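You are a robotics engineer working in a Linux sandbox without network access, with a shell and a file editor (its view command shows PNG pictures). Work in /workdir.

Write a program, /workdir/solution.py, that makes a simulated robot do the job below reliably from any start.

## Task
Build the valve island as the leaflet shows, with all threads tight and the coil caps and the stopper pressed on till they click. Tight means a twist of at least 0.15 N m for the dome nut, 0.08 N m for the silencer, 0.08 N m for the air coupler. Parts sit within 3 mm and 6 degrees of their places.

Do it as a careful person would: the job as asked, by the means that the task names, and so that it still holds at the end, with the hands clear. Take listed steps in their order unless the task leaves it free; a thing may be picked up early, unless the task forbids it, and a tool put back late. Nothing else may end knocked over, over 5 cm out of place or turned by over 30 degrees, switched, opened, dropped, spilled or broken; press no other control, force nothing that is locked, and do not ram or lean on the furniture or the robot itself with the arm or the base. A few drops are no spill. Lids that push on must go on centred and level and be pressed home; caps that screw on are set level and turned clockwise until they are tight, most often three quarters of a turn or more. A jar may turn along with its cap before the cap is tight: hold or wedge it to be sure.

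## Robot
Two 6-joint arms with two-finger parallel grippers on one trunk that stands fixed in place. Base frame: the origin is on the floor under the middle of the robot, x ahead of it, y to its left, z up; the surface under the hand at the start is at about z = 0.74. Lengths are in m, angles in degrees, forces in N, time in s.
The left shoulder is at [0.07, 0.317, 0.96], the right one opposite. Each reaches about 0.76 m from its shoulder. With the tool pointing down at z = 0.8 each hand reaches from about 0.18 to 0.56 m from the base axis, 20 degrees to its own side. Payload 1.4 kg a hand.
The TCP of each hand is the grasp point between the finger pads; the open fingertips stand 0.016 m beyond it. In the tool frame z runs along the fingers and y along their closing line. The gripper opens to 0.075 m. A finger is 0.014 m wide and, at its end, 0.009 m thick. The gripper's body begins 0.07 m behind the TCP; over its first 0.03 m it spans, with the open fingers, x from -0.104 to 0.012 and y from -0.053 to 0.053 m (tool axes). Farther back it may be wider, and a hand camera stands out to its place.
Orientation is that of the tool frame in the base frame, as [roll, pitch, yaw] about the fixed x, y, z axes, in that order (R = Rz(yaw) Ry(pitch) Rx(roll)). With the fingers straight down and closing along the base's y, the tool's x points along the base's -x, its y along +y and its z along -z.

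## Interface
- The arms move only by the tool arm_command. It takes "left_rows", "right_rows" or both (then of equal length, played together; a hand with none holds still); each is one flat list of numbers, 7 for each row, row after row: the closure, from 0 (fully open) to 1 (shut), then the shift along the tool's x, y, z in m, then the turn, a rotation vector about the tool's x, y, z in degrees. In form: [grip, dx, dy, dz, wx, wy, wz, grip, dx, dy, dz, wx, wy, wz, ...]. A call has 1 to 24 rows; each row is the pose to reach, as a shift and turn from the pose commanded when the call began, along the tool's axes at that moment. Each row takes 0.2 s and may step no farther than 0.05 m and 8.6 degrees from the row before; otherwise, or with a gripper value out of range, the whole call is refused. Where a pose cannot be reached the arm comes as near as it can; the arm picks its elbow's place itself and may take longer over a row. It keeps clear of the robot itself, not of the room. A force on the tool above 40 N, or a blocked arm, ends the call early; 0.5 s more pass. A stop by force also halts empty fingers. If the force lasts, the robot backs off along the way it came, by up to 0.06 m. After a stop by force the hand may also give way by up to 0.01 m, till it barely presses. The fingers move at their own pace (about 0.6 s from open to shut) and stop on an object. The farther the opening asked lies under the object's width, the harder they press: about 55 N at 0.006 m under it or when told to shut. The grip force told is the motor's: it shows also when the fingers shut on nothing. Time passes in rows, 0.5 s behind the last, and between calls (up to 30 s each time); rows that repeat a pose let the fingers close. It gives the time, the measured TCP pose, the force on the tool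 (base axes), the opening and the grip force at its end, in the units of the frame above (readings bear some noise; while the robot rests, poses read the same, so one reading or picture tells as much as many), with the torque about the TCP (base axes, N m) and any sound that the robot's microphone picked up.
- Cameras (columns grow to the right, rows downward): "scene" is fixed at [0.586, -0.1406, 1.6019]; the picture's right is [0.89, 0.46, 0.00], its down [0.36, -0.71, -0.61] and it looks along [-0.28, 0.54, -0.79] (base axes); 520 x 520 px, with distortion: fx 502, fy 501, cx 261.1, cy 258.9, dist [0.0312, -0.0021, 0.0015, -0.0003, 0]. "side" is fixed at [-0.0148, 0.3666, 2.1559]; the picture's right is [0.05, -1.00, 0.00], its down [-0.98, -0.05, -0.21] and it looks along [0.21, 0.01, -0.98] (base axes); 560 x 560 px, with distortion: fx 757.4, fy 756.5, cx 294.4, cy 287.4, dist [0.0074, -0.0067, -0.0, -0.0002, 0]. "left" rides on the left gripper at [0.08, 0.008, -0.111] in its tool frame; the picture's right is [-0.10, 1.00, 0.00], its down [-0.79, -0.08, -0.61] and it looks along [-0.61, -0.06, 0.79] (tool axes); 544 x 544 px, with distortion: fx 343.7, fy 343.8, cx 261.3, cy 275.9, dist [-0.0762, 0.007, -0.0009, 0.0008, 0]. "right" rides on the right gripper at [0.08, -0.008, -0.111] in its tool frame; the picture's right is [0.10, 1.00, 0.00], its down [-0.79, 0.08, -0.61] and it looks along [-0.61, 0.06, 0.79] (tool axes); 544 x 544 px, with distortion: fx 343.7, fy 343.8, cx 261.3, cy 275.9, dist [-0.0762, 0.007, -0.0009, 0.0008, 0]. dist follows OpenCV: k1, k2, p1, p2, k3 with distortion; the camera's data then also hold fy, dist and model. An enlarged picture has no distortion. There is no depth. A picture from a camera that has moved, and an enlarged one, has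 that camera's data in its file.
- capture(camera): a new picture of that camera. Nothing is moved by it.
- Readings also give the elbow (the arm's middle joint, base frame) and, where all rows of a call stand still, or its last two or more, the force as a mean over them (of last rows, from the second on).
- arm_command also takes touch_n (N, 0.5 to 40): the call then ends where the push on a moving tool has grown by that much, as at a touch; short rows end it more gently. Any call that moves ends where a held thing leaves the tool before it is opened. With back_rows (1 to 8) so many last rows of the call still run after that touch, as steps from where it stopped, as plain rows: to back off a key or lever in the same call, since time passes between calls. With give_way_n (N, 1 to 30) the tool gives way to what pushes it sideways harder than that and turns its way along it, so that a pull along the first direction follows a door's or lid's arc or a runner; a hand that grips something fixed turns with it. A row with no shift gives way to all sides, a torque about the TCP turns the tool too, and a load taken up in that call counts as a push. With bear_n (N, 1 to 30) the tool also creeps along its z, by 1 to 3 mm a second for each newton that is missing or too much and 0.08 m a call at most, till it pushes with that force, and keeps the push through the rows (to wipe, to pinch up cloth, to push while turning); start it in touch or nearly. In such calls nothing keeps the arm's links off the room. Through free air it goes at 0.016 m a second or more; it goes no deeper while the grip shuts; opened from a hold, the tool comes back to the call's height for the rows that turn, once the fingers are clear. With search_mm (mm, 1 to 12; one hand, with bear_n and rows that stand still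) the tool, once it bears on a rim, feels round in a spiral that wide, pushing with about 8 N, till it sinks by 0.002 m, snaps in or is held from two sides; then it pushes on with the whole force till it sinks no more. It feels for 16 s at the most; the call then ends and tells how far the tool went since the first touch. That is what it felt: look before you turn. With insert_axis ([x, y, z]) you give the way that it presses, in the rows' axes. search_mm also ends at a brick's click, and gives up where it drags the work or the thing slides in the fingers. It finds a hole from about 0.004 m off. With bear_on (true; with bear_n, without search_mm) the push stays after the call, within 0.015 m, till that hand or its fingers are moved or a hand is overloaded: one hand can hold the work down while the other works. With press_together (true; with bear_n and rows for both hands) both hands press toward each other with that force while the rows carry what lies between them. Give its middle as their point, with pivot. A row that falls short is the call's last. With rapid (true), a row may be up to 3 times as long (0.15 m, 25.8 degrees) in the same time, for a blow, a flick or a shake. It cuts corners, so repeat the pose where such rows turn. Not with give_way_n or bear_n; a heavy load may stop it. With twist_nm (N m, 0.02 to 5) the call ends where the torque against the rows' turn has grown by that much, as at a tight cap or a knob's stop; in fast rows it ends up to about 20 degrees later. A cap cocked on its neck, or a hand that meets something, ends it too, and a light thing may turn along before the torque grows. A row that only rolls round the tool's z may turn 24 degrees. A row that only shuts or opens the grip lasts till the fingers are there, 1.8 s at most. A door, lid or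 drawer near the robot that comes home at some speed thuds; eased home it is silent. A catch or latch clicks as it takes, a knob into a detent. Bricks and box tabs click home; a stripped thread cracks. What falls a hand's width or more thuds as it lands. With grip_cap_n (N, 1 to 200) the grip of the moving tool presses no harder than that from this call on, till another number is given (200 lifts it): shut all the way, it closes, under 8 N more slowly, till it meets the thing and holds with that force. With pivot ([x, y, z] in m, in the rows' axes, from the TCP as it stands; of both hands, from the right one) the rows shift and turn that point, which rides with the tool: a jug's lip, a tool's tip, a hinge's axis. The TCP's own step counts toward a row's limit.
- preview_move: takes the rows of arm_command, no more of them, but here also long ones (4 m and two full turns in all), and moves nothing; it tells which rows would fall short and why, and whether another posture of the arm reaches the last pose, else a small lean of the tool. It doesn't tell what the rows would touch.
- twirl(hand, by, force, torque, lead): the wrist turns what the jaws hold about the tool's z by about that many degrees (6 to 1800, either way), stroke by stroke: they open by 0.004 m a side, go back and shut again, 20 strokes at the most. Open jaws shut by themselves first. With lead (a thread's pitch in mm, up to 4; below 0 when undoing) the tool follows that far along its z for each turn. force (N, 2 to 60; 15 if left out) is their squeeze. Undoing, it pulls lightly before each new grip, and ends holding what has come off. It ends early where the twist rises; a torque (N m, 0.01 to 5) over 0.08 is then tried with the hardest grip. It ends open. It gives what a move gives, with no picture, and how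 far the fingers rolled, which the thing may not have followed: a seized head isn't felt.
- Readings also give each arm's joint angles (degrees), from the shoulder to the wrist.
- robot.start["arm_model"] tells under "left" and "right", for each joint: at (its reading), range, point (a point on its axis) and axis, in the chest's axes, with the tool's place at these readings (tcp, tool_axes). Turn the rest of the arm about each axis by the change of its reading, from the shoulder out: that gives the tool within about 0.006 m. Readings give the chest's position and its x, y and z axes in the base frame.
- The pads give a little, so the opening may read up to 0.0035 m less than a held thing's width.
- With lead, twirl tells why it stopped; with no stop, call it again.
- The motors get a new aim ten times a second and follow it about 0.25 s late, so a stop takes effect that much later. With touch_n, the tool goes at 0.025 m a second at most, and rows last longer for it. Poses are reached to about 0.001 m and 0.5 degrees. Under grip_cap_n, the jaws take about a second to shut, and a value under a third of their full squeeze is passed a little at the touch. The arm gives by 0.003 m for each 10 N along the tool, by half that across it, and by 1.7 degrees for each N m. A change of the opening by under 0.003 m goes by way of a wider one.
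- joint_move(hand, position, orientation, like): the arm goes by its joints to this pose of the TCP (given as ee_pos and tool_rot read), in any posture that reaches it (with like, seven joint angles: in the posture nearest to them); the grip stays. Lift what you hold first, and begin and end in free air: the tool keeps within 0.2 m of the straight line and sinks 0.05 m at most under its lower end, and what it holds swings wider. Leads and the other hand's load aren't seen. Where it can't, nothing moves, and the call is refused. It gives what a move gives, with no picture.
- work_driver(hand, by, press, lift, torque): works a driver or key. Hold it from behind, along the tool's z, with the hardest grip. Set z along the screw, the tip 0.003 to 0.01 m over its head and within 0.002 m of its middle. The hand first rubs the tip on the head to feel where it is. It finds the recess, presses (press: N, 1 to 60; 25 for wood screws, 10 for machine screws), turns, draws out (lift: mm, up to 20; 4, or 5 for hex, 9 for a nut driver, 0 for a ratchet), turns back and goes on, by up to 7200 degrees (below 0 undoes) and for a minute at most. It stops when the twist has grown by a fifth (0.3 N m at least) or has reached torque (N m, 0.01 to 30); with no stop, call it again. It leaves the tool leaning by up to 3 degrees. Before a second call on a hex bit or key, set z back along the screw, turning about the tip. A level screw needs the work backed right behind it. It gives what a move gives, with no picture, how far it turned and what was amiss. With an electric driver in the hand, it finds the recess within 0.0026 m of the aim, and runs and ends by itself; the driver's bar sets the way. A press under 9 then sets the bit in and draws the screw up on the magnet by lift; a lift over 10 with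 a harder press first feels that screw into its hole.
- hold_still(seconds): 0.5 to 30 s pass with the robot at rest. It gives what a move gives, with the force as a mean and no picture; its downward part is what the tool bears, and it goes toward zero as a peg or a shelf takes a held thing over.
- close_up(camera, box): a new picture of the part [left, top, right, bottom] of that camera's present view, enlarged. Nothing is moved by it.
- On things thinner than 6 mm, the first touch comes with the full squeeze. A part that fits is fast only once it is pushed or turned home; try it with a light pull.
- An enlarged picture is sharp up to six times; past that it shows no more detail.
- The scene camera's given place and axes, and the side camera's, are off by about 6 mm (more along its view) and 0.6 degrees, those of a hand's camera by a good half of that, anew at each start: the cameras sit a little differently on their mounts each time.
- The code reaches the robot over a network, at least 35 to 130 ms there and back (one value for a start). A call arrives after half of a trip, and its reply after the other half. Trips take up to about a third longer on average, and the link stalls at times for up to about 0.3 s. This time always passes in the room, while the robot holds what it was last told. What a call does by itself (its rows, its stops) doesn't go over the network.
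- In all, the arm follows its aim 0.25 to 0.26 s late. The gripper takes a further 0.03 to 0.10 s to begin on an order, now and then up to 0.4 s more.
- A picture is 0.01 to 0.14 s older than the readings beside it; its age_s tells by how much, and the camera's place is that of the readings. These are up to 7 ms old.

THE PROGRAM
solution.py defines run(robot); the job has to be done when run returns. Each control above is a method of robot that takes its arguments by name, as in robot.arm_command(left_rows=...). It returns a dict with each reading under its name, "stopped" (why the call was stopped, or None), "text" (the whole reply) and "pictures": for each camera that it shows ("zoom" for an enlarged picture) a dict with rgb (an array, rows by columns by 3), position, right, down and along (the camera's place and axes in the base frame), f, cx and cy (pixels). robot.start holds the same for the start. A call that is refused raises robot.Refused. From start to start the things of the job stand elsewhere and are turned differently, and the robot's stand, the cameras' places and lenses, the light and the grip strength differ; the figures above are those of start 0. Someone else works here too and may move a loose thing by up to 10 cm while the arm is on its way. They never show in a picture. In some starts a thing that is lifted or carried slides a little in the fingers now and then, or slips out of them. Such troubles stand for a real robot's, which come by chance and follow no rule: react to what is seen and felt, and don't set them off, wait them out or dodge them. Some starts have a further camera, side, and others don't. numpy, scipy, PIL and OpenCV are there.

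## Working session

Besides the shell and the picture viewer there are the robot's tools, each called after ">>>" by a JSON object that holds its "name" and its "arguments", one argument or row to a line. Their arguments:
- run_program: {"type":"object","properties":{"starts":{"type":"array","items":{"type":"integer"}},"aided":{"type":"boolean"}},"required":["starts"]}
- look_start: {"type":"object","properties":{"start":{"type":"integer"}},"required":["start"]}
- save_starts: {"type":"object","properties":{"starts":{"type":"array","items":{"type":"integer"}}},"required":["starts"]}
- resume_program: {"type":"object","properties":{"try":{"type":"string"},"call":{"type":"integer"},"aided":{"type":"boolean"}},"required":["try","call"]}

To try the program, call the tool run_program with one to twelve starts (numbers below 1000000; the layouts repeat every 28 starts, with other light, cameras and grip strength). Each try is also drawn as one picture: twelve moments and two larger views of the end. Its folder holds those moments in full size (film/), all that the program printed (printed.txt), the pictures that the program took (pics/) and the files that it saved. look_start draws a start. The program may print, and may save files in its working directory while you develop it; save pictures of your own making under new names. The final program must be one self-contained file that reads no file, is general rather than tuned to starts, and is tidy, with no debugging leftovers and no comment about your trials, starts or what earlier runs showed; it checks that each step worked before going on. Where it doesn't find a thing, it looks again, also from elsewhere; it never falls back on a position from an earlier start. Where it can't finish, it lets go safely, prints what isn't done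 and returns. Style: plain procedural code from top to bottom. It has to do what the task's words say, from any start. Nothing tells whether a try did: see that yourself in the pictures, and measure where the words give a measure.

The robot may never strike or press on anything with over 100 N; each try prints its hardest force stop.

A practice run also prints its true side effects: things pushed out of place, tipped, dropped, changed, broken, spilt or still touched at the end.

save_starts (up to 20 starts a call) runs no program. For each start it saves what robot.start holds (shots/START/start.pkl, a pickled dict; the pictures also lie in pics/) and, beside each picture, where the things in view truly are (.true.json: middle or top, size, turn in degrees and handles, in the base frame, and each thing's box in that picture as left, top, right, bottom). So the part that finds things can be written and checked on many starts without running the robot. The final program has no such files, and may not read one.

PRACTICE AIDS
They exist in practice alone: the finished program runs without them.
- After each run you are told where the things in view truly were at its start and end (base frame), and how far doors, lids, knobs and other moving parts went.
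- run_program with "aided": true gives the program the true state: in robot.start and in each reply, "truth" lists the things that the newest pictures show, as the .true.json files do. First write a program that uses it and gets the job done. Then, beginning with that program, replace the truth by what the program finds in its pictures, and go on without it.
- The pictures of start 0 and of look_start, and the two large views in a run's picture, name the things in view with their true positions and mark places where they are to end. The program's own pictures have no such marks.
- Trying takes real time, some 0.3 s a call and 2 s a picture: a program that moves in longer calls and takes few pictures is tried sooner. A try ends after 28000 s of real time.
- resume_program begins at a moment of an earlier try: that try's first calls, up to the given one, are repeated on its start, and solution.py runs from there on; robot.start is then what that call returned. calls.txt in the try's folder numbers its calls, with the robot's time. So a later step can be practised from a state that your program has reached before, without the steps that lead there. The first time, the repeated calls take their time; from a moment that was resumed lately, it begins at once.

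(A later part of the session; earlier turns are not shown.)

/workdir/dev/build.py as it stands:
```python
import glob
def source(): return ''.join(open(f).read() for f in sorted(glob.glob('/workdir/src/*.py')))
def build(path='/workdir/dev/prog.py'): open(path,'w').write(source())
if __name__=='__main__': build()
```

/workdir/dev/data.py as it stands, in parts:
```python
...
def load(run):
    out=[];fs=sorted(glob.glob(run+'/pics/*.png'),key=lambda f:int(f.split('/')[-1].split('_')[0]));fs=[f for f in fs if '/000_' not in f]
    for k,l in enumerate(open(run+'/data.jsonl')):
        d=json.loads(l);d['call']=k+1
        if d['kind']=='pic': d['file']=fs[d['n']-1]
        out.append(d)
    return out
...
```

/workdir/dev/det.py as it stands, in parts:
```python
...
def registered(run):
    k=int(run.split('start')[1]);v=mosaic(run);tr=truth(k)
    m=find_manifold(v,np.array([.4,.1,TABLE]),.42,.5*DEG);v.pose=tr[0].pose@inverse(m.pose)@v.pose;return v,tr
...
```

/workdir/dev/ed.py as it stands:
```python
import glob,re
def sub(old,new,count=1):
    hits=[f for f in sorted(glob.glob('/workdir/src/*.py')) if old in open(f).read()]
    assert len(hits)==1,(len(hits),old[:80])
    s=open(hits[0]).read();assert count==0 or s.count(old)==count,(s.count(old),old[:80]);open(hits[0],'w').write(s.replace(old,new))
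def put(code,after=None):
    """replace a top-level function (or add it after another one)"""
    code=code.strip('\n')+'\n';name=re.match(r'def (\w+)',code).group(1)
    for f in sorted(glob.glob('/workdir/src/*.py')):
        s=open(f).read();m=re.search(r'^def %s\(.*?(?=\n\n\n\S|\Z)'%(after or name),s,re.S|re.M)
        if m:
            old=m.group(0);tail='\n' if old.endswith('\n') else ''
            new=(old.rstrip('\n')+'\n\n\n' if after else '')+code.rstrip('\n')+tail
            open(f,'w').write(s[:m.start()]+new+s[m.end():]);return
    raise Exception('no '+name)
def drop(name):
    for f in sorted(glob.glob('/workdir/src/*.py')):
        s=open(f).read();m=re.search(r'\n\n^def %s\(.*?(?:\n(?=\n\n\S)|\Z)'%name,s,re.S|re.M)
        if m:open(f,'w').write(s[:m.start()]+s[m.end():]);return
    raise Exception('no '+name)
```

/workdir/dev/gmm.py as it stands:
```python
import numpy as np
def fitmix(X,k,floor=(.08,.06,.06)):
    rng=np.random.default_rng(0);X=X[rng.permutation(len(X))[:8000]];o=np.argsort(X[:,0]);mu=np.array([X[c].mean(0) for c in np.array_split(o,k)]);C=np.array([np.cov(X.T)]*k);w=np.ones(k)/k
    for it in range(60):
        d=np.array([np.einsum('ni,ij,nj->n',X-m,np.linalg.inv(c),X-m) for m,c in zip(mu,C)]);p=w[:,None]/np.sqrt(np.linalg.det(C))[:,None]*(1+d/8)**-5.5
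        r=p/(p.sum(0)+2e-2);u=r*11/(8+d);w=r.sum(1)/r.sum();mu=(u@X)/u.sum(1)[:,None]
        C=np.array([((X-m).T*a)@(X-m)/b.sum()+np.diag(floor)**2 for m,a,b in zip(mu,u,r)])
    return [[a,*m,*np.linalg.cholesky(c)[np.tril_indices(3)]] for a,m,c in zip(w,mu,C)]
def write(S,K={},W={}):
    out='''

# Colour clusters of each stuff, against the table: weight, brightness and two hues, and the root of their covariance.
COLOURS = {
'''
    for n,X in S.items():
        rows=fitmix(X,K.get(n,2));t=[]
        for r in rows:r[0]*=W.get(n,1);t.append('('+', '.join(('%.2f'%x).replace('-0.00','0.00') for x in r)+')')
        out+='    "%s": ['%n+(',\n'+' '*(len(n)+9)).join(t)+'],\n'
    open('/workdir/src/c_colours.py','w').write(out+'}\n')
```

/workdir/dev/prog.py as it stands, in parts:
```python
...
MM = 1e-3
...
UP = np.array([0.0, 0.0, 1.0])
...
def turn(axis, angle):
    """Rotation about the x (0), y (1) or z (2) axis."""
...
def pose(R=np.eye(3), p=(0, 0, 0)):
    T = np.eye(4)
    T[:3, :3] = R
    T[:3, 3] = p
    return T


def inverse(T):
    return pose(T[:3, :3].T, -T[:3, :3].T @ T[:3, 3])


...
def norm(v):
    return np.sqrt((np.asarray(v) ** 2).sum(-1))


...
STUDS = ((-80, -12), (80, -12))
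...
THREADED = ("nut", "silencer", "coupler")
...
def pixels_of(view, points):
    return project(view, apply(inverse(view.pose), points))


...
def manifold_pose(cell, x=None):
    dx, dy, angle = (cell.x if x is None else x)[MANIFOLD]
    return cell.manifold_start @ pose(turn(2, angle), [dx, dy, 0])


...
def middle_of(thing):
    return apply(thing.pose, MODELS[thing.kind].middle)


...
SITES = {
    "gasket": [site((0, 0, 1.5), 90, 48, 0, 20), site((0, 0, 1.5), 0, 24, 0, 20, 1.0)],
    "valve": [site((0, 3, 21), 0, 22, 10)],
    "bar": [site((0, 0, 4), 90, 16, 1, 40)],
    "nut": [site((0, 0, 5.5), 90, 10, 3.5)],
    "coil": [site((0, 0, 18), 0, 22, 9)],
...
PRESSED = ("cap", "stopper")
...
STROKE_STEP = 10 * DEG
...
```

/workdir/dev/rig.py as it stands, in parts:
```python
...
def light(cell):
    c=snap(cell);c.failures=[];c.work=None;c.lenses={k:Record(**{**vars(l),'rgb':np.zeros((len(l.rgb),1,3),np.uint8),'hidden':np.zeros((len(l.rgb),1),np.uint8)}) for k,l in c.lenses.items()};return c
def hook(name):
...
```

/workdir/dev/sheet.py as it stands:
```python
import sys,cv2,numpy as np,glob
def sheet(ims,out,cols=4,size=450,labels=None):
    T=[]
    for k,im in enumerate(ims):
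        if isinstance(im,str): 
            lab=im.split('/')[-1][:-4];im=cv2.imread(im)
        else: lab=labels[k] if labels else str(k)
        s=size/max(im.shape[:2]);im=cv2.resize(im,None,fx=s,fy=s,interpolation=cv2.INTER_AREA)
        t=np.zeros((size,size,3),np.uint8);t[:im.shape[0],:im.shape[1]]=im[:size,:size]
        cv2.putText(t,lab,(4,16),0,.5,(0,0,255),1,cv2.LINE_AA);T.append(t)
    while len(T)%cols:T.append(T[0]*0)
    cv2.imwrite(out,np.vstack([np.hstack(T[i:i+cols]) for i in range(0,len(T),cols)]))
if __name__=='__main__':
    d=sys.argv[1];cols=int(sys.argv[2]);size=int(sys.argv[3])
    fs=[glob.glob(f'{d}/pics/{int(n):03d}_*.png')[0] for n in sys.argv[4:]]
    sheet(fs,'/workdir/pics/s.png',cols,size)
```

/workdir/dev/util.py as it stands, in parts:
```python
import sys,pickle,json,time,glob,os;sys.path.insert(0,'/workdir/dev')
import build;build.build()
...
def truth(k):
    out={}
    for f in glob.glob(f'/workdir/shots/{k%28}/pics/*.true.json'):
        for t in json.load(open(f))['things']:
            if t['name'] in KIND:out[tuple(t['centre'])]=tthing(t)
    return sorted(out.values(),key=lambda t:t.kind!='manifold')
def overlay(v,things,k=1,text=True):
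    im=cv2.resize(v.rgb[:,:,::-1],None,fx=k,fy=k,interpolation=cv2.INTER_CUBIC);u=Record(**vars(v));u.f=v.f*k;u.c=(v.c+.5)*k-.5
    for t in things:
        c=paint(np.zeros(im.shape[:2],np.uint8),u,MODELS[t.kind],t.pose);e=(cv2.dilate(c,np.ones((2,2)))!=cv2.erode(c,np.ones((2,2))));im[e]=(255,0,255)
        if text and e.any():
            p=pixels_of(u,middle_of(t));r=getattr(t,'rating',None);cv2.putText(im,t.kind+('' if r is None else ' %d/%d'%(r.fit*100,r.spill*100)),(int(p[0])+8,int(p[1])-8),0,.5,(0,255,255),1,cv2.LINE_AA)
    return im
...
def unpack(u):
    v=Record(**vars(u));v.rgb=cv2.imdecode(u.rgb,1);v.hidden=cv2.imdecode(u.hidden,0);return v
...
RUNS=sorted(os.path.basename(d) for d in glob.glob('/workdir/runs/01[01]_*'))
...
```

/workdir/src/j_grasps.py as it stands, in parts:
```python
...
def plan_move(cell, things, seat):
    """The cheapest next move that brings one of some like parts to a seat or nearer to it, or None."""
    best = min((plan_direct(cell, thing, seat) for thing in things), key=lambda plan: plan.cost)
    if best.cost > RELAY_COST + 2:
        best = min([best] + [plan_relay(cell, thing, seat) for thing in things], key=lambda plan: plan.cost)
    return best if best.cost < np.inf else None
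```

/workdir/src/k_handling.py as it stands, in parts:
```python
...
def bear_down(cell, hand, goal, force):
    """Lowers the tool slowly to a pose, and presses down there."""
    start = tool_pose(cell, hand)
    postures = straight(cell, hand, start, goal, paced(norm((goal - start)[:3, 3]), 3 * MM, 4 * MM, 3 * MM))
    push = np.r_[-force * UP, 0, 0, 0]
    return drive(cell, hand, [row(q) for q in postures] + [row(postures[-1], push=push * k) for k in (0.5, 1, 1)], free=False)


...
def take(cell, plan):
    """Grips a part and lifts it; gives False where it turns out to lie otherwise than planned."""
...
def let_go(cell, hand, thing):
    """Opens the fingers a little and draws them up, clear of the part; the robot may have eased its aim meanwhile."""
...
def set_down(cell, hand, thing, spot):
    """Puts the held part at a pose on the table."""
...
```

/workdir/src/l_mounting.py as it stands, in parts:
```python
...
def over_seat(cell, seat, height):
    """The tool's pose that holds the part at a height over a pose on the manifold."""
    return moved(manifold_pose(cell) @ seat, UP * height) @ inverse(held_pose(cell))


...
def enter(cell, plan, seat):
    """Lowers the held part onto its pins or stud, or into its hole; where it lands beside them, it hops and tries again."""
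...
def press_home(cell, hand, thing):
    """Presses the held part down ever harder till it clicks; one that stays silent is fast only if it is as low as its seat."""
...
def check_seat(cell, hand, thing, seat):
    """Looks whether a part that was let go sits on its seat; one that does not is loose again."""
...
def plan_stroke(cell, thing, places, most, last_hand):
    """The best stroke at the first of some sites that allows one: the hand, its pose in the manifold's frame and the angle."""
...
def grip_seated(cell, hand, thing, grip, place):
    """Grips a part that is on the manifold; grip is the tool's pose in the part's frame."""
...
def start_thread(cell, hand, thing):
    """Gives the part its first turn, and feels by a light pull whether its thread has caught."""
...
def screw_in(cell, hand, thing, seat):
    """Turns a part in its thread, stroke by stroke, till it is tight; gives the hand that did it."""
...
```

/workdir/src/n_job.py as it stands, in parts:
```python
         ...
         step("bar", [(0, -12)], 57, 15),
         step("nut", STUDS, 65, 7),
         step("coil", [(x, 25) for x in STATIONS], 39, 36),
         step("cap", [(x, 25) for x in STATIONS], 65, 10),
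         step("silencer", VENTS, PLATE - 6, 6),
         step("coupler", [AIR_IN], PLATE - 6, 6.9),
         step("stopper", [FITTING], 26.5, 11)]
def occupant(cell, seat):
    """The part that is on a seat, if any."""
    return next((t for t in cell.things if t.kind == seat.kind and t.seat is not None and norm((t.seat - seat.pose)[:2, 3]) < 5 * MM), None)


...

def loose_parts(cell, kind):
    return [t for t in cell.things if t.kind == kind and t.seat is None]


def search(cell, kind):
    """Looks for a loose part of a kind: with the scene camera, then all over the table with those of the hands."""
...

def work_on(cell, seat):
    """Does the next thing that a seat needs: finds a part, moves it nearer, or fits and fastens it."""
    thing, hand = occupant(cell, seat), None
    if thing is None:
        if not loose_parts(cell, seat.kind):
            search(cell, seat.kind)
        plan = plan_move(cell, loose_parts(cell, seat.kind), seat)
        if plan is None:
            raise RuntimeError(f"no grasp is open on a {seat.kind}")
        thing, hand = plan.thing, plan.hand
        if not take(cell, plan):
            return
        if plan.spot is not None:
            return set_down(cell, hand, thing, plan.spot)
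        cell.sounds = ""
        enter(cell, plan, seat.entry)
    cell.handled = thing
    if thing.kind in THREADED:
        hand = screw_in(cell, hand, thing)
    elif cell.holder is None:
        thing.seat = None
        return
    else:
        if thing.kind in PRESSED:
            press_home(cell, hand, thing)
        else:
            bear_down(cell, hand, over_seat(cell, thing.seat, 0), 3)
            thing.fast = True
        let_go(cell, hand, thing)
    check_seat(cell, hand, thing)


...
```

```bash
cd /workdir; cat > dev/e2.py <<'E'
import sys;sys.path.insert(0,'/workdir/dev')
from ed import *
put('''
def step(kind, places, height, entry, rest=0):
    """Parts of one kind: their poses on the manifold, and how far above them they meet their pins or holes, and their threads."""
    return [Record(kind=kind, pose=pose(p=np.array([x, y, height]) * MM), entry=entry * MM, rest=rest * MM) for x, y in places]
''')
sub('step("nut", STUDS, 65, 7)','step("nut", STUDS, 65, 7.1, 5.9)')
sub('PLATE - 6, 6),','PLATE - 6, 6, 3),')
sub('PLATE - 6, 6.9),','PLATE - 6, 6.9, 4.2),')
put('''
def adopt(cell, seat):
    """A part that is taken for loose but stands square on a seat becomes that seat's, yet to be fastened."""
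    for thing in loose_parts(cell, seat.kind):
        own = inverse(manifold_pose(cell)) @ thing.pose
        height = (own - seat.pose)[2, 3]
        if seat.kind in THREADED + PRESSED and norm((own - seat.pose)[:2, 3]) < 3 * MM and own[2, 2] > 0.99 and height < seat.entry + MM:
            thing.seat = pose(turn(2, np.arctan2(own[1, 0], own[0, 0])), seat.pose[:3, 3] + UP * np.clip(height, 0, seat.rest))
            thing.fast = False
            return thing
    return None
''',after='loose_parts')
put('''
def fetch(cell, seat):
    """Takes a loose part a step toward a seat; gives it once it has entered there, still held."""
    if not loose_parts(cell, seat.kind):
        search(cell, seat.kind)
    plan = plan_move(cell, loose_parts(cell, seat.kind), seat)
    if plan is None:
        raise RuntimeError(f"no grasp is open on a {seat.kind}")
    if not take(cell, plan):
        return None
    if plan.spot is not None:
        return set_down(cell, plan.hand, plan.thing, plan.spot)
    enter(cell, plan, seat)
    return plan.thing
''',after='recover')
put('''
def work_on(cell, seat):
    """Does the next thing that a seat needs: finds a part, moves it nearer, or fits and fastens it."""
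    cell.sounds = ""
    thing = occupant(cell, seat) or adopt(cell, seat) or fetch(cell, seat)
    if thing is None:
        return
    cell.handled, hand = thing, cell.holder
    if thing.kind in THREADED:
        if hand is not None:
            start_thread(cell, hand, thing)
        hand = screw_in(cell, hand, thing, seat)
    elif thing.kind in PRESSED:
        if hand is None:
            stroke = plan_stroke(cell, thing, SITES[thing.kind], STROKE_STEP, None)
            hand = stroke.hand
            grip_seated(cell, hand, thing, stroke.grip, stroke.site)
        press_home(cell, hand, thing)
        let_go(cell, hand, thing)
    elif hand is not None:
        bear_down(cell, hand, over_seat(cell, thing.seat, 0), 3)
        let_go(cell, hand, thing)
        thing.fast = True
    else:
        thing.seat = None
        return
    check_seat(cell, hand, thing, seat)
''')
E
python dev/e2.py; cat dev/util.py dev/det.py dev/plan1.py | cut -c1-260
```

```text
import sys,pickle,json,time,glob,os;sys.path.insert(0,'/workdir/dev')
import build;build.build()
from prog import *
import prog
from sheet import sheet
np.set_printoptions(precision=2,suppress=True,linewidth=170)
KIND={'valve manifold':'manifold','valve gasket':'gasket','air valve':'valve','solenoid coil':'coil','clamp bar':'bar','coil cap':'cap','dome nut':'nut','silencer':'silencer','air coupler':'coupler'}
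def tthing(t):
    k=KIND[t['name']];m=MODELS[k];R=turn(2,t['yaw']*DEG);p=np.array(t['centre'])-R@m.middle;p[2]=t['foot_top_z'][0];return Record(kind=k,pose=pose(R,p),tilt=t['tilt'],centre=np.array(t['centre']),seat=None)
def truth(k):
    out={}
    for f in glob.glob(f'/workdir/shots/{k%28}/pics/*.true.json'):
        for t in json.load(open(f))['things']:
            if t['name'] in KIND:out[tuple(t['centre'])]=tthing(t)
    return sorted(out.values(),key=lambda t:t.kind!='manifold')
def overlay(v,things,k=1,text=True):
    im=cv2.resize(v.rgb[:,:,::-1],None,fx=k,fy=k,interpolation=cv2.INTER_CUBIC);u=Record(**vars(v));u.f=v.f*k;u.c=(v.c+.5)*k-.5
    for t in things:
        c=paint(np.zeros(im.shape[:2],np.uint8),u,MODELS[t.kind],t.pose);e=(cv2.dilate(c,np.ones((2,2)))!=cv2.erode(c,np.ones((2,2))));im[e]=(255,0,255)
        if text and e.any():
            p=pixels_of(u,middle_of(t));r=getattr(t,'rating',None);cv2.putText(im,t.kind+('' if r is None else ' %d/%d'%(r.fit*100,r.spill*100)),(int(p[0])+8,int(p[1])-8),0,.5,(0,255,255),1,cv2.LINE_AA)
    return im
def show_edges(v,e,k=1):
    im=cv2.resize(v.rgb[:,:,::-1],None,fx=k,fy=k,interpolation=cv2.INTER_CUBIC)
    for p in e.pixels: cv2.circle(im,tuple(int(round(((x+.5)*k-.5)*16)) for x in p),10,(0,0,255),-1,cv2.LINE_AA,4)
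    return im
sys.modules['prog']=prog
def unpack(u):
    v=Record(**vars(u));v.rgb=cv2.imdecode(u.rgb,1);v.hidden=cv2.imdecode(u.hidden,0);return v
def mload(run,n):
    d=pickle.load(open(f'/workdir/runs/{run}/m/{n:03d}.pkl','rb'));d['view']=unpack(d['view']);return Record(**d)
def fit_image(v,fit,k=1):
    im=cv2.resize(v.rgb[:,:,::-1],None,fx=k,fy=k,interpolation=cv2.INTER_CUBIC)
    if fit is not None:
        for p in project(v,apply(fit.pose,fit.edges.points)):cv2.circle(im,tuple(int(round(((x+.5)*k-.5)*16)) for x in p),11,(255,0,255),-1,cv2.LINE_AA,4)
    return im
def pfile(f):
    p=json.load(open(f[:-3]+'json'));p['rgb']=cv2.imread(f)[:,:,::-1];return view_of(p)
def mosaic(run):
    lens=pfile(f'/workdir/runs/{run}/pics/000_scene.png');tiles=[]
    for f in sorted(glob.glob(f'/workdir/runs/{run}/pics/*.png'),key=lambda f:int(f.split('/')[-1].split('_')[0])):
        if '/000_' in f:continue
        t=pfile(f)
        if norm(t.pose[:3,3]-lens.pose[:3,3])>.01:break
        tiles.append(t)
    v=piece_together(lens,tiles);cell=Record(arms={h:Record(q=FOLDED+[SIDE[h]*PARKED,0,0,0,0,0]) for h in SIDE});hide_robot(cell,v)
    v.table=table_colour(v, table_places(pose(p=on_level(lens, lens.c, TABLE)[0]), (-0.22, 0.22), (-0.22, 0.22), 0.008));return v
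RUNS=sorted(os.path.basename(d) for d in glob.glob('/workdir/runs/01[01]_*'))
def drives(run):
    f=open(f'/workdir/runs/{run}/drives.pkl','rb');out=[]
    while 1:
        try:out.append(Record(**pickle.load(f)))
        except EOFError:return out
import re
def replies(run):
    out={}
    for blk in re.split(r'\n(?=\d+ \w+ \{)','\n'+open(f'/workdir/runs/{run}/texts.txt').read()):
        m=re.match(r'(\d+) (\w+)',blk)
        if m and m.group(2)=='arm_command':
            d={}
            for l in blk.split('\n')[1:]:
                if ': ' in l:
                    k,v=l.strip().split(': ',1)
                    try:d[k]=np.array(eval(v))
                    except Exception:d[k]=v
            out[int(m.group(1))]=d
    return out
# detection on the stored mosaics, compared with truth
from util import *
def registered(run):
    k=int(run.split('start')[1]);v=mosaic(run);tr=truth(k)
    m=find_manifold(v,np.array([.4,.1,TABLE]),.42,.5*DEG);v.pose=tr[0].pose@inverse(m.pose)@v.pose;return v,tr
def one(run):
    v,tr=registered(run);t0=time.time();th=[tr[0]];th.append(find_leaflet(v,th));th+=discover(v,th,bench_of(tr[0].pose));s=''
    for t in th[2:]:
        o=[u for u in tr if u.kind==t.kind and norm(u.centre-middle_of(t))<.012];t.true=o[0] if o else None
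    for kind in list(WANTED)+['long rest','wide rest','holder','driver']:
        l=[t for t in th if t.kind==kind];n=WANTED.get(kind,1)
        bad=len(l)!=n or any(u.kind==kind and not any(t.true is u for t in l) for u in tr)
        if bad:s+=' | %s %d/%d '%(kind,len(l),n)+' '.join('%s%d/%d/%d'%('' if t.true else '?',t.rating.fit*100,t.edges*100,t.rating.seen*100) for t in l)
    e=[norm((t.true.centre-middle_of(t)))/MM for t in th[2:] if t.true]
    print(run,'%.1fs'%(time.time()-t0),'err %.1f max %.1f'%(np.median(e),max(e)),'minq %.2f'%min(t.edges for t in th[2:] if t.true),s,flush=True)
    pickle.dump((th,v.pose),open(f'/tmp/det_{run}.pkl','wb'));im=overlay(v,th);im[v.hidden>0]//=2;cv2.imwrite(f'/tmp/det_{run}.jpg',im)
if __name__=='__main__':
    from multiprocessing import Pool
    cv2.setNumThreads(1)
    Pool(2).map(one,sys.argv[1:] or [r for r in RUNS if r!='010_start16'],1)
from util import *
def fake_cell(k):
    st=pickle.load(open(f'/workdir/shots/{k}/start.pkl','rb'));cell=new_cell(Record(start=st))
    tr=truth(k);tr[0].seat=np.eye(4);cell.things=tr;set_manifold(cell,tr[0].pose,1*MM);cell.bench=bench_of(tr[0].pose)
    cell.things.append(Record(kind='leaflet',pose=cell.bench@pose(p=[0,.3,0]),seat=None))
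    for h,a in cell.arms.items():a.calibrated=True;a.q=FOLDED.copy()
    return cell
def one(k):
    cell=fake_cell(k);s='';t0=time.time();M=cell.things[0].pose;n=0
    for st in STEPS:
        for seat in st:
            c=[t for t in cell.things if t.kind==seat.kind and t.seat is None]
            if not c:
                t=Record(kind=seat.kind,pose=M@seat.pose,seat=seat.pose);c=min(seating_costs(cell,h,seat,obstacles(cell))[0].min() for h in SIDE);cell.things.append(t)
                if c>3:s+=' (%s%.0f)'%(seat.kind[:2],c)
                continue
            for i in range(3):
                p=plan_move(cell,c,seat)
                if p is None:t=c[0];s+=' %s--(%.2f,%.2f)'%(seat.kind[:2],*t.pose[:2,3]);break
                t=p.thing
                if p.cost>(8 if p.spot is None else 16):s+=' %s%s%s%.0f'%(seat.kind[:2],'' if p.spot is None else '>',p.hand[0].upper(),p.cost)
                if p.spot is None:break
                t.pose=p.spot;n+=1
            t.seat=seat.pose;t.pose=M@seat.pose
    return '%d %d relays %.0fs'%(k,n,time.time()-t0)+s
if __name__=='__main__':
    from multiprocessing import Pool
    for r in Pool(2).imap(one,[int(a) for a in sys.argv[1:]] or range(28)):print(r,flush=True)
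```

```bash
cd /workdir; sed -i 's/c.failures=\[\];//' dev/rig.py; grep -E "STOCK|plan|MISHAP" runs/025_start7/log.txt | cut -d']' -f2- | sed 's/  */ /g; s/\[ /[/g' | head -8 | cut -c1-250;  grep -E "STOCK" runs/025_start3/log.txt | cut -d']' -f2- | sed 's/  */ /g; s/\[ /[/g' | head -4 | cut -c1-330; ls runs/025_start7/m | tail -3; sed -n 100,216p src/d_vision.py
```

```text
 STOCK 1 None gone [] new 22 missing {}
 plan coupler left cost 0.7 site [0. 0. 31.] tilt 0 coupler [385. 204. -0.] up [0. 0. 1.]
 STOCK 2 left gone [] new ['gasket [651. 98. 0.] up [-0. 0. 1.]'] missing {'gasket': -1, 'coupler': 1}
 STOCK 3 None gone ['gasket [651. 98. 0.] up [-0. 0. 1.]'] new ['long rest [476. 404. 0.] up [-0. -0. 1.]', 'coupler [279. 227. 11.] up [-0. 1. -0.]', 'bar [480. 397. 8.] up [0. 1. 0.]'] missing {'bar': -1}
 no plan 
 MISHAP RuntimeError('no grasp is open on a coupler') in []
 STOCK 4 None gone [] new ['silencer [430. 214. 0.] up [0. 0. 1.]'] missing {'bar': -1}
 no plan 
 STOCK 1 None gone [] new 23 missing {'valve': 1, 'nut': -2, 'coupler': 1}
 STOCK 2 None gone [] new ['gasket [335. -201. -0.] up [0. -0. 1.]'] missing {'valve': 1, 'nut': -2, 'coupler': 1}
 STOCK 3 None gone [] new ['gasket [335. -201. -0.] up [0. -0. 1.]', 'nut [656. 65. -0.] up [0. 0. 1.]'] missing {'valve': 1, 'nut': -3, 'coupler': 1}
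 STOCK 4 None gone [] new ['gasket [334. -196. -0.] up [0. -0. 1.]'] missing {'valve': 1, 'nut': -3, 'coupler': 1}
009_work.jpg
010.pkl
010_coupler.jpg
    rgb = cv2.warpAffine(rgb, np.c_[np.eye(2) * scale, (first - low) * scale], size, borderMode=cv2.BORDER_REPLICATE)
    hidden = cv2.warpAffine(view.hidden, warp, size, flags=cv2.INTER_NEAREST, borderValue=1)
    return Record(pose=view.pose, rgb=rgb, hidden=hidden, f=view.f * scale, c=(view.c - low) * scale,
                  dist=view.dist, table=view.table)


def paint(canvas, view, shape, T, value=None):
    """Draws a model at the pose T, each pixel holding the number of its stuff."""
    T = inverse(view.pose) @ T
    points = apply(T, shape.points)
    if points[:, 2].max() < 0.02:
        return canvas
    pixels = np.round(project(view, points) * 16).astype(np.int32)
    eye = -T[:3, 3] @ T[:3, :3]
    in_front = shape.parting[..., :3] @ eye > shape.parting[..., 3]
    for i in np.argsort(-in_front.sum(1)):
        solid = shape.solids[i]
        outline = cv2.convexHull(pixels[shape.ends[i]:shape.ends[i + 1]])
        cv2.fillConvexPoly(canvas, outline, value or STUFFS[solid.stuff], cv2.LINE_8, 4)
        for k, (owner, _, on_top) in enumerate(shape.rims if len(solid.holes) and not value else (), len(shape.solids)):
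            if owner == i and (eye[2] > solid.z1 if on_top else eye[2] < solid.z0):
                cv2.fillConvexPoly(canvas, pixels[shape.ends[k]:shape.ends[k + 1]], STUFFS["hole"], cv2.LINE_8, 4)
    return canvas


def paint_things(view, things):
    canvas = np.zeros(view.hidden.shape, np.uint8)
    low = lambda thing: apply(thing.pose, MODELS[thing.kind].corners)[:, 2].min()
    for thing in sorted(things, key=lambda t: 20 * low(t) - norm(t.pose[:3, 3] - view.pose[:3, 3])):
        shape = MODELS[thing.kind]
        middle = apply(inverse(view.pose) @ thing.pose, shape.middle)
        reach = 2.5 * shape.radius * view.f[0] / max(middle[2], 0.01)
        pixel = project(view, middle)
        if (pixel > -reach).all() and (pixel < np.array(canvas.shape[::-1]) + reach).all():
            paint(canvas, view, shape, thing.pose)
    return canvas


# ---------------------------------------------------------------- matching a model by its colours

def evidence_near(view, shape, middle, reach, others, extra=0.0):
    """A patch round a place, with each pixel's vote for each stuff as against what is known to be there."""
    at = apply(inverse(view.pose), middle)
    per_metre = view.f[0] * norm(at) / max(at[2], 0.02) ** 2
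    scale = min(1.5, np.clip(shape.radius / (1.3 * MM), 17, 60) / (shape.radius * per_metre))
    half = (1.15 * shape.radius + reach + extra) * per_metre + 5 / scale
    centre, size = project(view, at), np.array(view.hidden.shape[::-1])
    slack = reach * per_metre + 5 / scale
    patch = cut_out(view, np.clip(centre - half, -slack, size), np.clip(centre + half, 0, size + slack), scale)
    codes = colour_codes(patch.rgb, patch.table)
    known = paint_things(patch, others)
    plain = np.maximum(LOG_FITS[STUFFS["table"], codes], LOG_FITS[STUFFS["floor"], codes] - 1)
    votes = LOG_FITS[:, codes] - np.where(known > 0, np.maximum(LOG_FITS[known, codes], plain), plain) - 0.6
    votes = np.where(known > 0, np.maximum(votes, -1.0), votes)
    votes[:, patch.hidden > 0] = -0.1
    patch.votes, patch.codes, patch.known, patch.per_metre = votes.astype(np.float32), codes, known, per_metre * scale
    return patch


def slide(patch, shape, T, reach):
    """The best place for a pose within some pixels of where it is; gives the votes won and the pose."""
    rows, columns = patch.hidden.shape
    canvas = paint(np.zeros((rows, columns), np.uint8), patch, shape, T)
    canvas[:reach] = canvas[-reach:] = canvas[:, :reach] = canvas[:, -reach:] = 0
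    inside = np.flatnonzero(canvas)
    if not len(inside):
        return -1e9, T
    stride = 1 + reach // 7
    dx, dy = (grid.ravel() for grid in np.meshgrid(*[np.arange(-(reach // stride), reach // stride + 1) * stride] * 2))
    cells = canvas.ravel()[inside].astype(np.int32) * (rows * columns) + inside
    thin = 1 + len(cells) * len(dx) // 150000 * 2
    scores = patch.votes.ravel()[cells[::thin] + (dy * columns + dx)[:, None]].sum(1) * thin
    k = scores.argmax()
    if dx[k] or dy[k]:
        middle = apply(T, shape.middle)
        T = moved(T, on_level(patch, pixels_of(patch, middle) + [dx[k], dy[k]], middle[2])[0] - middle)
    return float(scores[k]), T


def match(patch, shape, starts, reach, spread, rounds):
    """Slides each start over the patch, then varies the best in height, tilt and turn by about spread."""
    score, T = max((slide(patch, shape, T, max(int(reach * patch.per_metre), 2)) for T in starts), key=lambda r: r[0])
    score, T = slide(patch, shape, T, 2)
    random = np.random.default_rng(0)
    spread, total = np.asarray(spread, float), np.zeros(4)
    toll = 0.01 * abs(score)
    for k in range(rounds):
        step = random.normal(size=4) * (random.random(4) < 0.6) * 0.7 * 0.15 ** (k / rounds)
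        middle = apply(T, shape.middle)
        rise, *angles = step * spread
        ray = middle - patch.pose[:3, 3]
        trial = pose(p=middle + ray * rise / min(ray[2], -0.3 * norm(ray))) @ shift([0, 0, 0, *angles]) @ moved(T, -middle)
        won, trial = slide(patch, shape, trial, 2)
        if won - toll * ((total + step) ** 2).sum() > score - toll * (total ** 2).sum():
            score, T, total = won, trial, total + step
    return score, T


def judge(patch, shape, T):
    """How much of a model is in plain view, how well its colours fit, and how far they spill past its outline."""
    canvas = paint(np.zeros(patch.hidden.shape, np.uint8), patch, shape, T)
    whole = cv2.contourArea(cv2.convexHull(pixels_of(patch, apply(T, shape.corners)).astype(np.float32)))
    fits = FITS[canvas, patch.codes]
    covered = (patch.known > 0) & (FITS[patch.known, patch.codes] >= fits)
    open_ = (canvas > 0) & (patch.hidden == 0) & ~covered
    if open_.sum() < 12:
        return Record(seen=0.0, fit=0.0, spill=1.0, worth=0.0)
    kernel = np.ones((3, 3), np.uint8)
    ring = (cv2.dilate(canvas, kernel, iterations=4) > 0) & (cv2.dilate(canvas, kernel, iterations=1) == 0)
    spill = (patch.votes[STUFFS[shape.sign[0]]][ring] > 1.5).mean() if ring.any() else 0.0
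    votes = patch.votes[(canvas[canvas > 0],) + np.nonzero(canvas)].sum()
    return Record(seen=open_.sum() / max(whole, (canvas > 0).sum()), fit=np.sqrt(fits[open_]).mean(), spill=spill,
                  worth=votes / (patch.per_metre * MM) ** 2)


# ---------------------------------------------------------------- fitting a model to edges
```

```bash
cd /workdir; cat > dev/t.py <<'E'
from util import *
ims=[cv2.imread('runs/025_start7/m/010_coupler.jpg')]
def crop(run,n,p,r=70,things=None):
    d=pickle.load(open(f'runs/{run}/stock{n:02d}.pkl','rb'));v=unpack(d['view']);c=pixels_of(v,np.array(p)).astype(int)
    im=v.rgb[:,:,::-1] if things is None else overlay(v,things,text=False)
    return cv2.getRectSubPix(np.ascontiguousarray(im),(2*r,2*r),tuple(map(float,c)))
ims+=[crop('025_start7',1,[.335,.215,.75],130),crop('025_start7',3,[.335,.215,.75],130)]
d=pickle.load(open('runs/025_start7/stock02.pkl','rb'));ims.append(unpack(d['view']).rgb[:,:,::-1])
d=pickle.load(open('runs/025_start3/stock02.pkl','rb'));th=d['cell'].things
for t in th:
    if t.kind in('nut','valve'):print(t.kind,t.pose[:3,3],t.pose[2,:3])
for t in truth(3):
    if t.kind in('nut','valve','coupler'):print('true',t.kind,t.pose[:3,3],t.tilt)
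v=unpack(pickle.load(open('runs/025_start3/stock01.pkl','rb'))['view']);im=overlay(v,th);ys,xs=np.nonzero(v.hidden==0);im=im[ys.min():ys.max(),xs.min():xs.max()]
top=np.hstack([cv2.resize(i,(330,330)) for i in ims]);im=cv2.resize(im,(1320,int(im.shape[0]*1320/im.shape[1])))
cv2.imwrite('pics/s.png',np.vstack([top,im]))
E
OMP_NUM_THREADS=1 python dev/t.py
```

```text
valve [0.6  0.13 0.74] [-0.  0.  1.]
valve [0.5  0.   0.74] [-0.  0.  1.]
nut [ 0.33 -0.37  0.74] [0. 0. 1.]
nut [ 0.38 -0.04  0.74] [0. 0. 1.]
nut [0.66 0.08 0.74] [-0. -0.  1.]
nut [ 0.43 -0.4   0.75] [-0.    0.97  0.24]
true valve [ 0.64 -0.02  0.74] 0
true valve [ 0.5  -0.    0.74] 0
true valve [0.6  0.12 0.74] 0
true nut [ 0.32 -0.37  0.74] 0
true nut [ 0.37 -0.05  0.74] 0
```

View /workdir/pics/s.png

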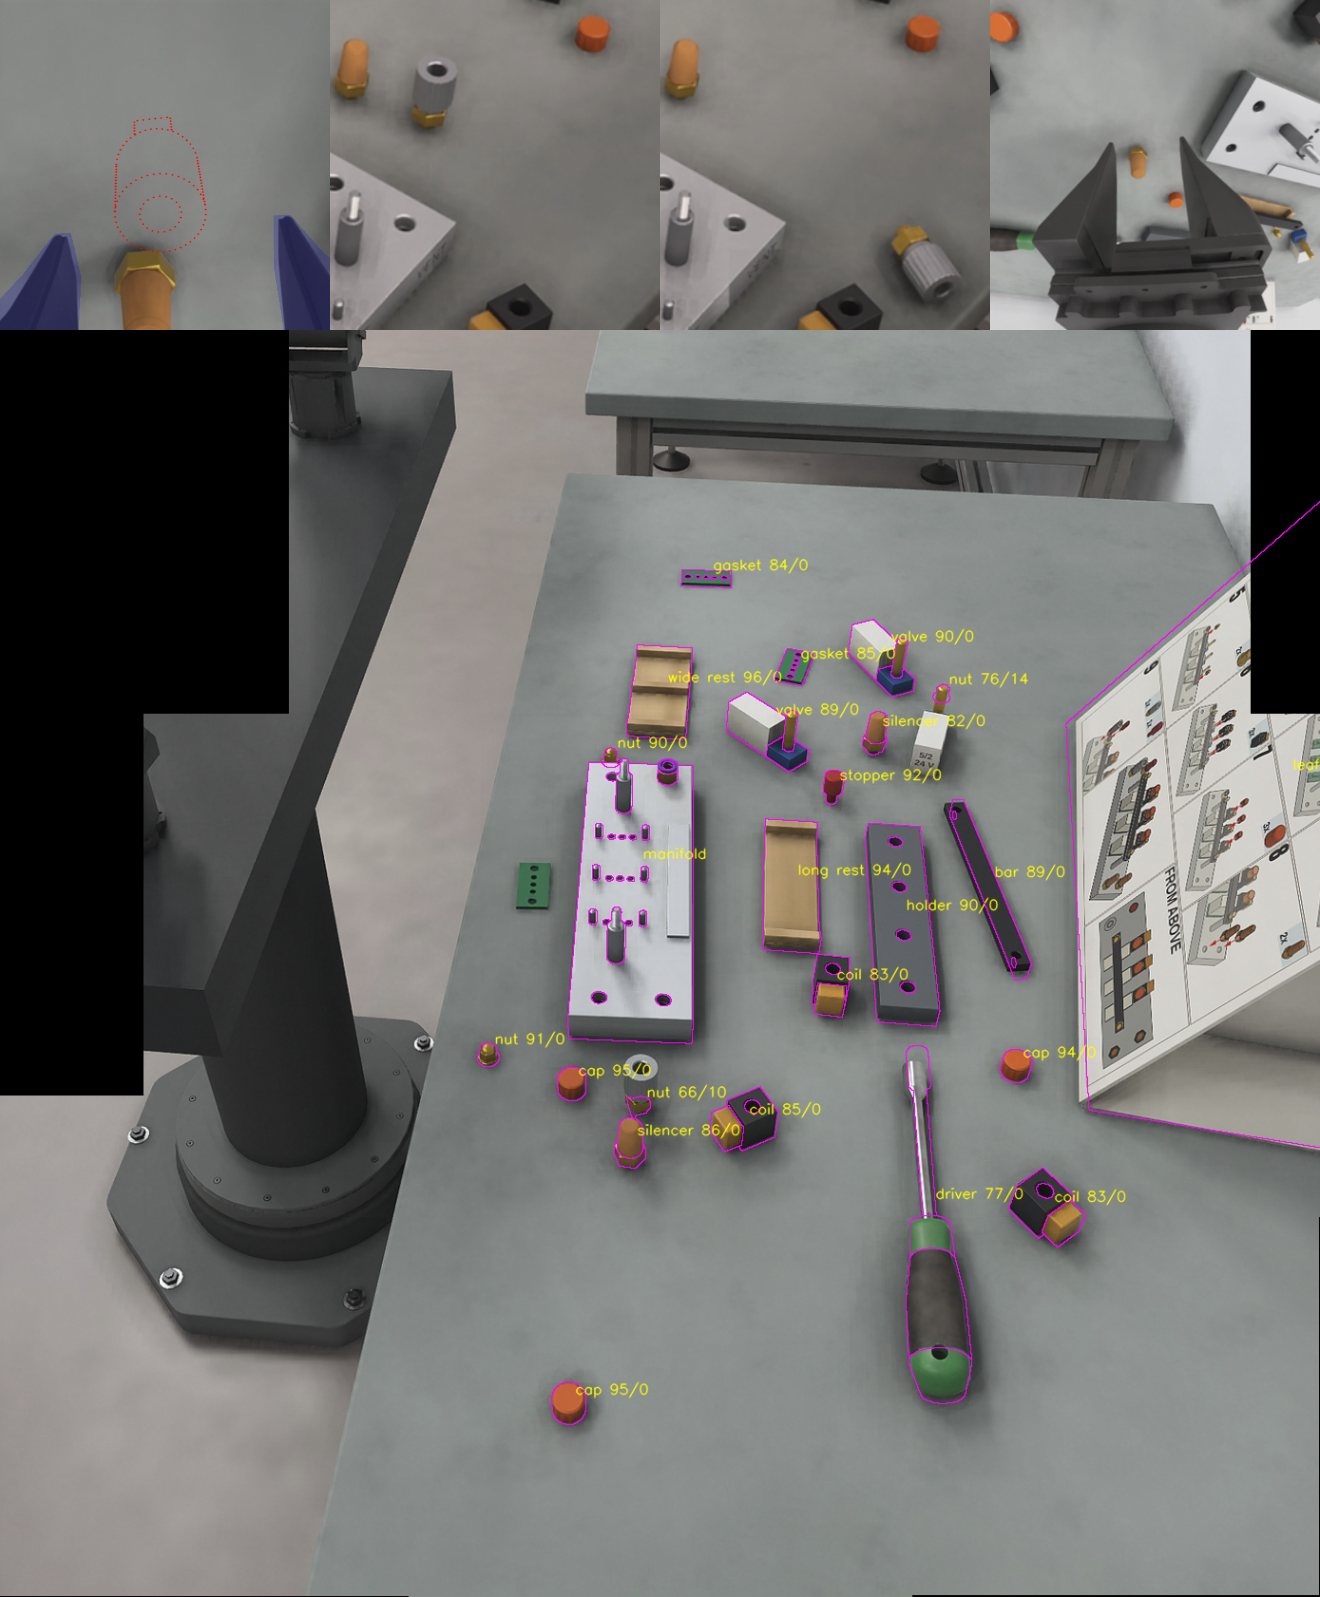

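```bash
cd /workdir; OMP_NUM_THREADS=1 python dev/det.py 2>&1 | cut -c1-200; cat dev/train.py | cut -c1-240 | head -50
```

```text
010_start9 4.5s err 1.2 max 1.9 minq 0.69  | bar 2/1 76/83/100 ?78/67/49
011_start0 4.9s err 2.5 max 3.8 minq 0.47  | bar 1/1 ?78/80/100 | coupler 0/1  | long rest 0/1 
011_start10 4.5s err 1.6 max 4.6 minq 0.34  | gasket 2/3 86/80/100 85/86/100 | nut 2/2 91/58/100 ?87/57/100
011_start1 5.0s err 1.2 max 3.0 minq 0.53 
011_start17 4.1s err 0.9 max 10.9 minq 0.46  | bar 1/1 ?88/74/96 | nut 3/2 88/64/100 91/58/100 ?69/25/98 | coupler 0/1 
011_start12 4.4s err 1.0 max 2.6 minq 0.62  | gasket 2/3 82/86/100 79/84/100 | bar 1/1 ?86/62/97
011_start18 4.1s err 1.4 max 2.1 minq 0.73  | bar 1/1 ?90/74/95 | nut 1/2 92/73/100 | coil 2/3 84/73/95 84/75/100 | cap 2/3 97/76/100 95/77/100
011_start2 4.8s err 1.7 max 8.8 minq 0.58  | bar 2/1 72/77/99 ?87/31/99 | nut 3/2 95/71/100 92/68/100 ?80/24/100 | coupler 0/1 
011_start21 5.2s err 2.7 max 4.1 minq 0.62  | bar 1/1 ?95/59/88 | nut 3/2 95/62/100 92/63/100 ?62/16/99 | coupler 0/1 
011_start27 5.1s err 1.0 max 5.9 minq 0.63  | bar 2/1 85/70/95 ?96/21/69
011_start4 4.5s err 0.7 max 10.4 minq 0.66  | bar 1/1 ?83/84/100 | nut 3/2 92/70/100 91/65/100 ?79/25/100 | coupler 0/1  | long rest 0/1 
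011_start5 4.6s err 0.9 max 2.3 minq 0.43  | bar 1/1 ?79/75/97
011_start8 4.8s err 0.8 max 11.2 minq 0.30  | bar 3/1 83/65/98 ?88/69/92 ?90/42/30
# self-training of the colour clusters on mosaics and hand views
from util import *
from det import registered
import gmm,collections
rng=np.random.default_rng(0)
def gather(S,v,th,bench,n,scene):
    sh=shades(cv2.blur(v.rgb,(3,3)) if rng.random()<.6 else v.rgb,v.table);allk=paint_things(v,th);ok=v.hidden==0;k3=np.ones((3,3),np.uint8)
    take=lambda name,m,n:S[name].append(sh[m][rng.permutation(m.sum())[:n]])
    for t in th:
        if t.kind=='leaflet' or not t.good:continue
        c=paint(np.zeros_like(allk),v,MODELS[t.kind],t.pose)
        if not c.any():continue
        for st in np.unique(c)[1:]:
            m=(cv2.erode(((c==st)&(allk==st)).astype(np.uint8),k3)>0)&ok
            if st==STUFFS['hole']:m&=(sh[...,0]<-.6)&(abs(sh[...,1:])<.7).all(-1)
            if list(STUFFS)[st] in('brass',):m&=sh[...,2]>.9
            take(list(STUFFS)[st],m,n*(3 if t.kind in('manifold','coupler','bar') else 1))
    free=(cv2.dilate(allk,k3,iterations=2)==0)&ok
    def region(xs,ys):
        px=pixels_of(v,table_places(bench,xs,ys,.003));px=px[in_sight(v,px)].astype(int);m=np.zeros_like(ok);m[px[:,1],px[:,0]]=True;return m&free
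    m=region((-.42,.42),(-.09,.28))&(abs(sh[...,1:])<.7).all(-1);take('table',m,3*n);take('table',m&(cv2.dilate(allk,k3,iterations=7)>0),2*n)
    take('floor',region((-.4,.4),(-.3,-.18))&(sh[...,1]>.35)&(sh[...,0]>-.45),n)
def one(run):
    S=collections.defaultdict(list);v,tr=registered(run);th,_=pickle.load(open(f'/tmp/det_{run}.pkl','rb'));bench=bench_of(tr[0].pose)
    for u in tr[1:]:
        if u.tilt==0 and not any(getattr(t,'true',None) is not None and norm(t.true.centre-u.centre)<1e-3 for t in th):
            u.pose=rate(v,u,th,.005)[1];u.edges=snap_to_edges(v,u,[],[.003,.003,.001,.01,.01,.05]);th=[t for t in th if t.kind!=u.kind or norm(middle_of(t)-u.centre)>.03]+[u]
    for t in list(th[2:]):
        if t.kind=='nut' and t.edges<.35:
            best=Record(edges=0)
            for d in(0,.004,.008):
                for yaw in(0,.35,.7):
                    p=on_level(v,pixels_of(v,middle_of(t)),TABLE+.009)[0];a=(p-v.pose[:3,3])*[1,1,0];p=p+a/norm(a)*d
                    c=Record(kind='coupler',pose=pose(turn(2,yaw),[*p[:2],TABLE]),seat=None);c.edges=snap_to_edges(v,c,[],[.003,.003,.001,.01,.01,.2]);best=max(best,c,key=lambda c:c.edges)
            th.append(best)
    th=th[:2]+[t for t in th[2:] if t.edges>.4 and abs(apply(inverse(bench),middle_of(t))[1]-.09)<.22]
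    for t in th:t.good=getattr(t,'edges',1)>.5
    gather(S,v,th,bench,150,True)
    for f in sorted(glob.glob(f'/workdir/runs/{run}/m/*manifold.jpg')):
        d=mload(run,int(f.split('/')[-1][:3]));u=d.view;cell=d.cell
        if run.startswith('010') or not cell.arms[u.hand].calibrated:continue
        fit=measure_manifold(cell,u)
        if fit is None or fit.quality<.6:continue
        u.pose=tr[0].pose@inverse(fit.pose);c=table_colour(u,table_places(bench,(-.4,.4),(-.09,.25),.01)[::1]);u.table=u.table if c is None or abs(np.diff(np.log(c/u.table))).max()>.012 else c
        T=[Record(**vars(t)) for t in th]
        for t in T[2:]:
            t.good=False
            if in_front(u,t) and in_sight(u,pixels_of(u,middle_of(t))):
                t.pose=rate(u,t,[o for o in T if o is not t],.005)[1];t.good=snap_to_edges(u,t,[o for o in T if o is not t],[.003,.003,.002,.02,.02,.05])>.5
        gather(S,u,T,bench,40,False)
```

```bash
cd /workdir; ls runs/*/stock01.pkl | wc -l; cat > dev/t.py <<'E'
from util import *
from det import registered
def crop(v,p,r=45,things=None,text=''):
    c=pixels_of(v,np.array(p));k=1.6/ (v.f[0]/norm(p-v.pose[:3,3])*MM);r=int(r/k)
    im=v.rgb[:,:,::-1] if things is None else overlay(v,things,text=False)
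    im=cv2.resize(cv2.getRectSubPix(np.ascontiguousarray(im),(2*r,2*r),tuple(map(float,c))),(165,165),interpolation=cv2.INTER_CUBIC);cv2.putText(im,text,(2,12),0,.4,(0,255,255),1,cv2.LINE_AA);return im
ims=[]
for run in RUNS:
    if run=='010_start16':continue
    v,tr=registered(run);th,_=pickle.load(open(f'/tmp/det_{run}.pkl','rb'))
    for t in th[2:]:
        if t.kind=='coupler' or (t.kind=='nut' and t.edges<.4):ims.append(crop(v,middle_of(t),things=None,text='%s %s %d/%d'%(run[9:],t.kind[:3],t.rating.fit*100,t.edges*100)))
        if t.kind=='bar' and sum(u.kind=='bar' for u in th)>1 and t.true is None:ims.append(crop(v,middle_of(t),200,things=[t],text='%s %s %d/%d'%(run[9:],t.kind[:3],t.rating.fit*100,t.edges*100)))
ims+=[ims[0]*0]*(-len(ims)%7);cv2.imwrite('pics/s.png',np.vstack([np.hstack(ims[i:i+7]) for i in range(0,len(ims),7)]))
E
OMP_NUM_THREADS=1 python dev/t.py
```

```text
8
```

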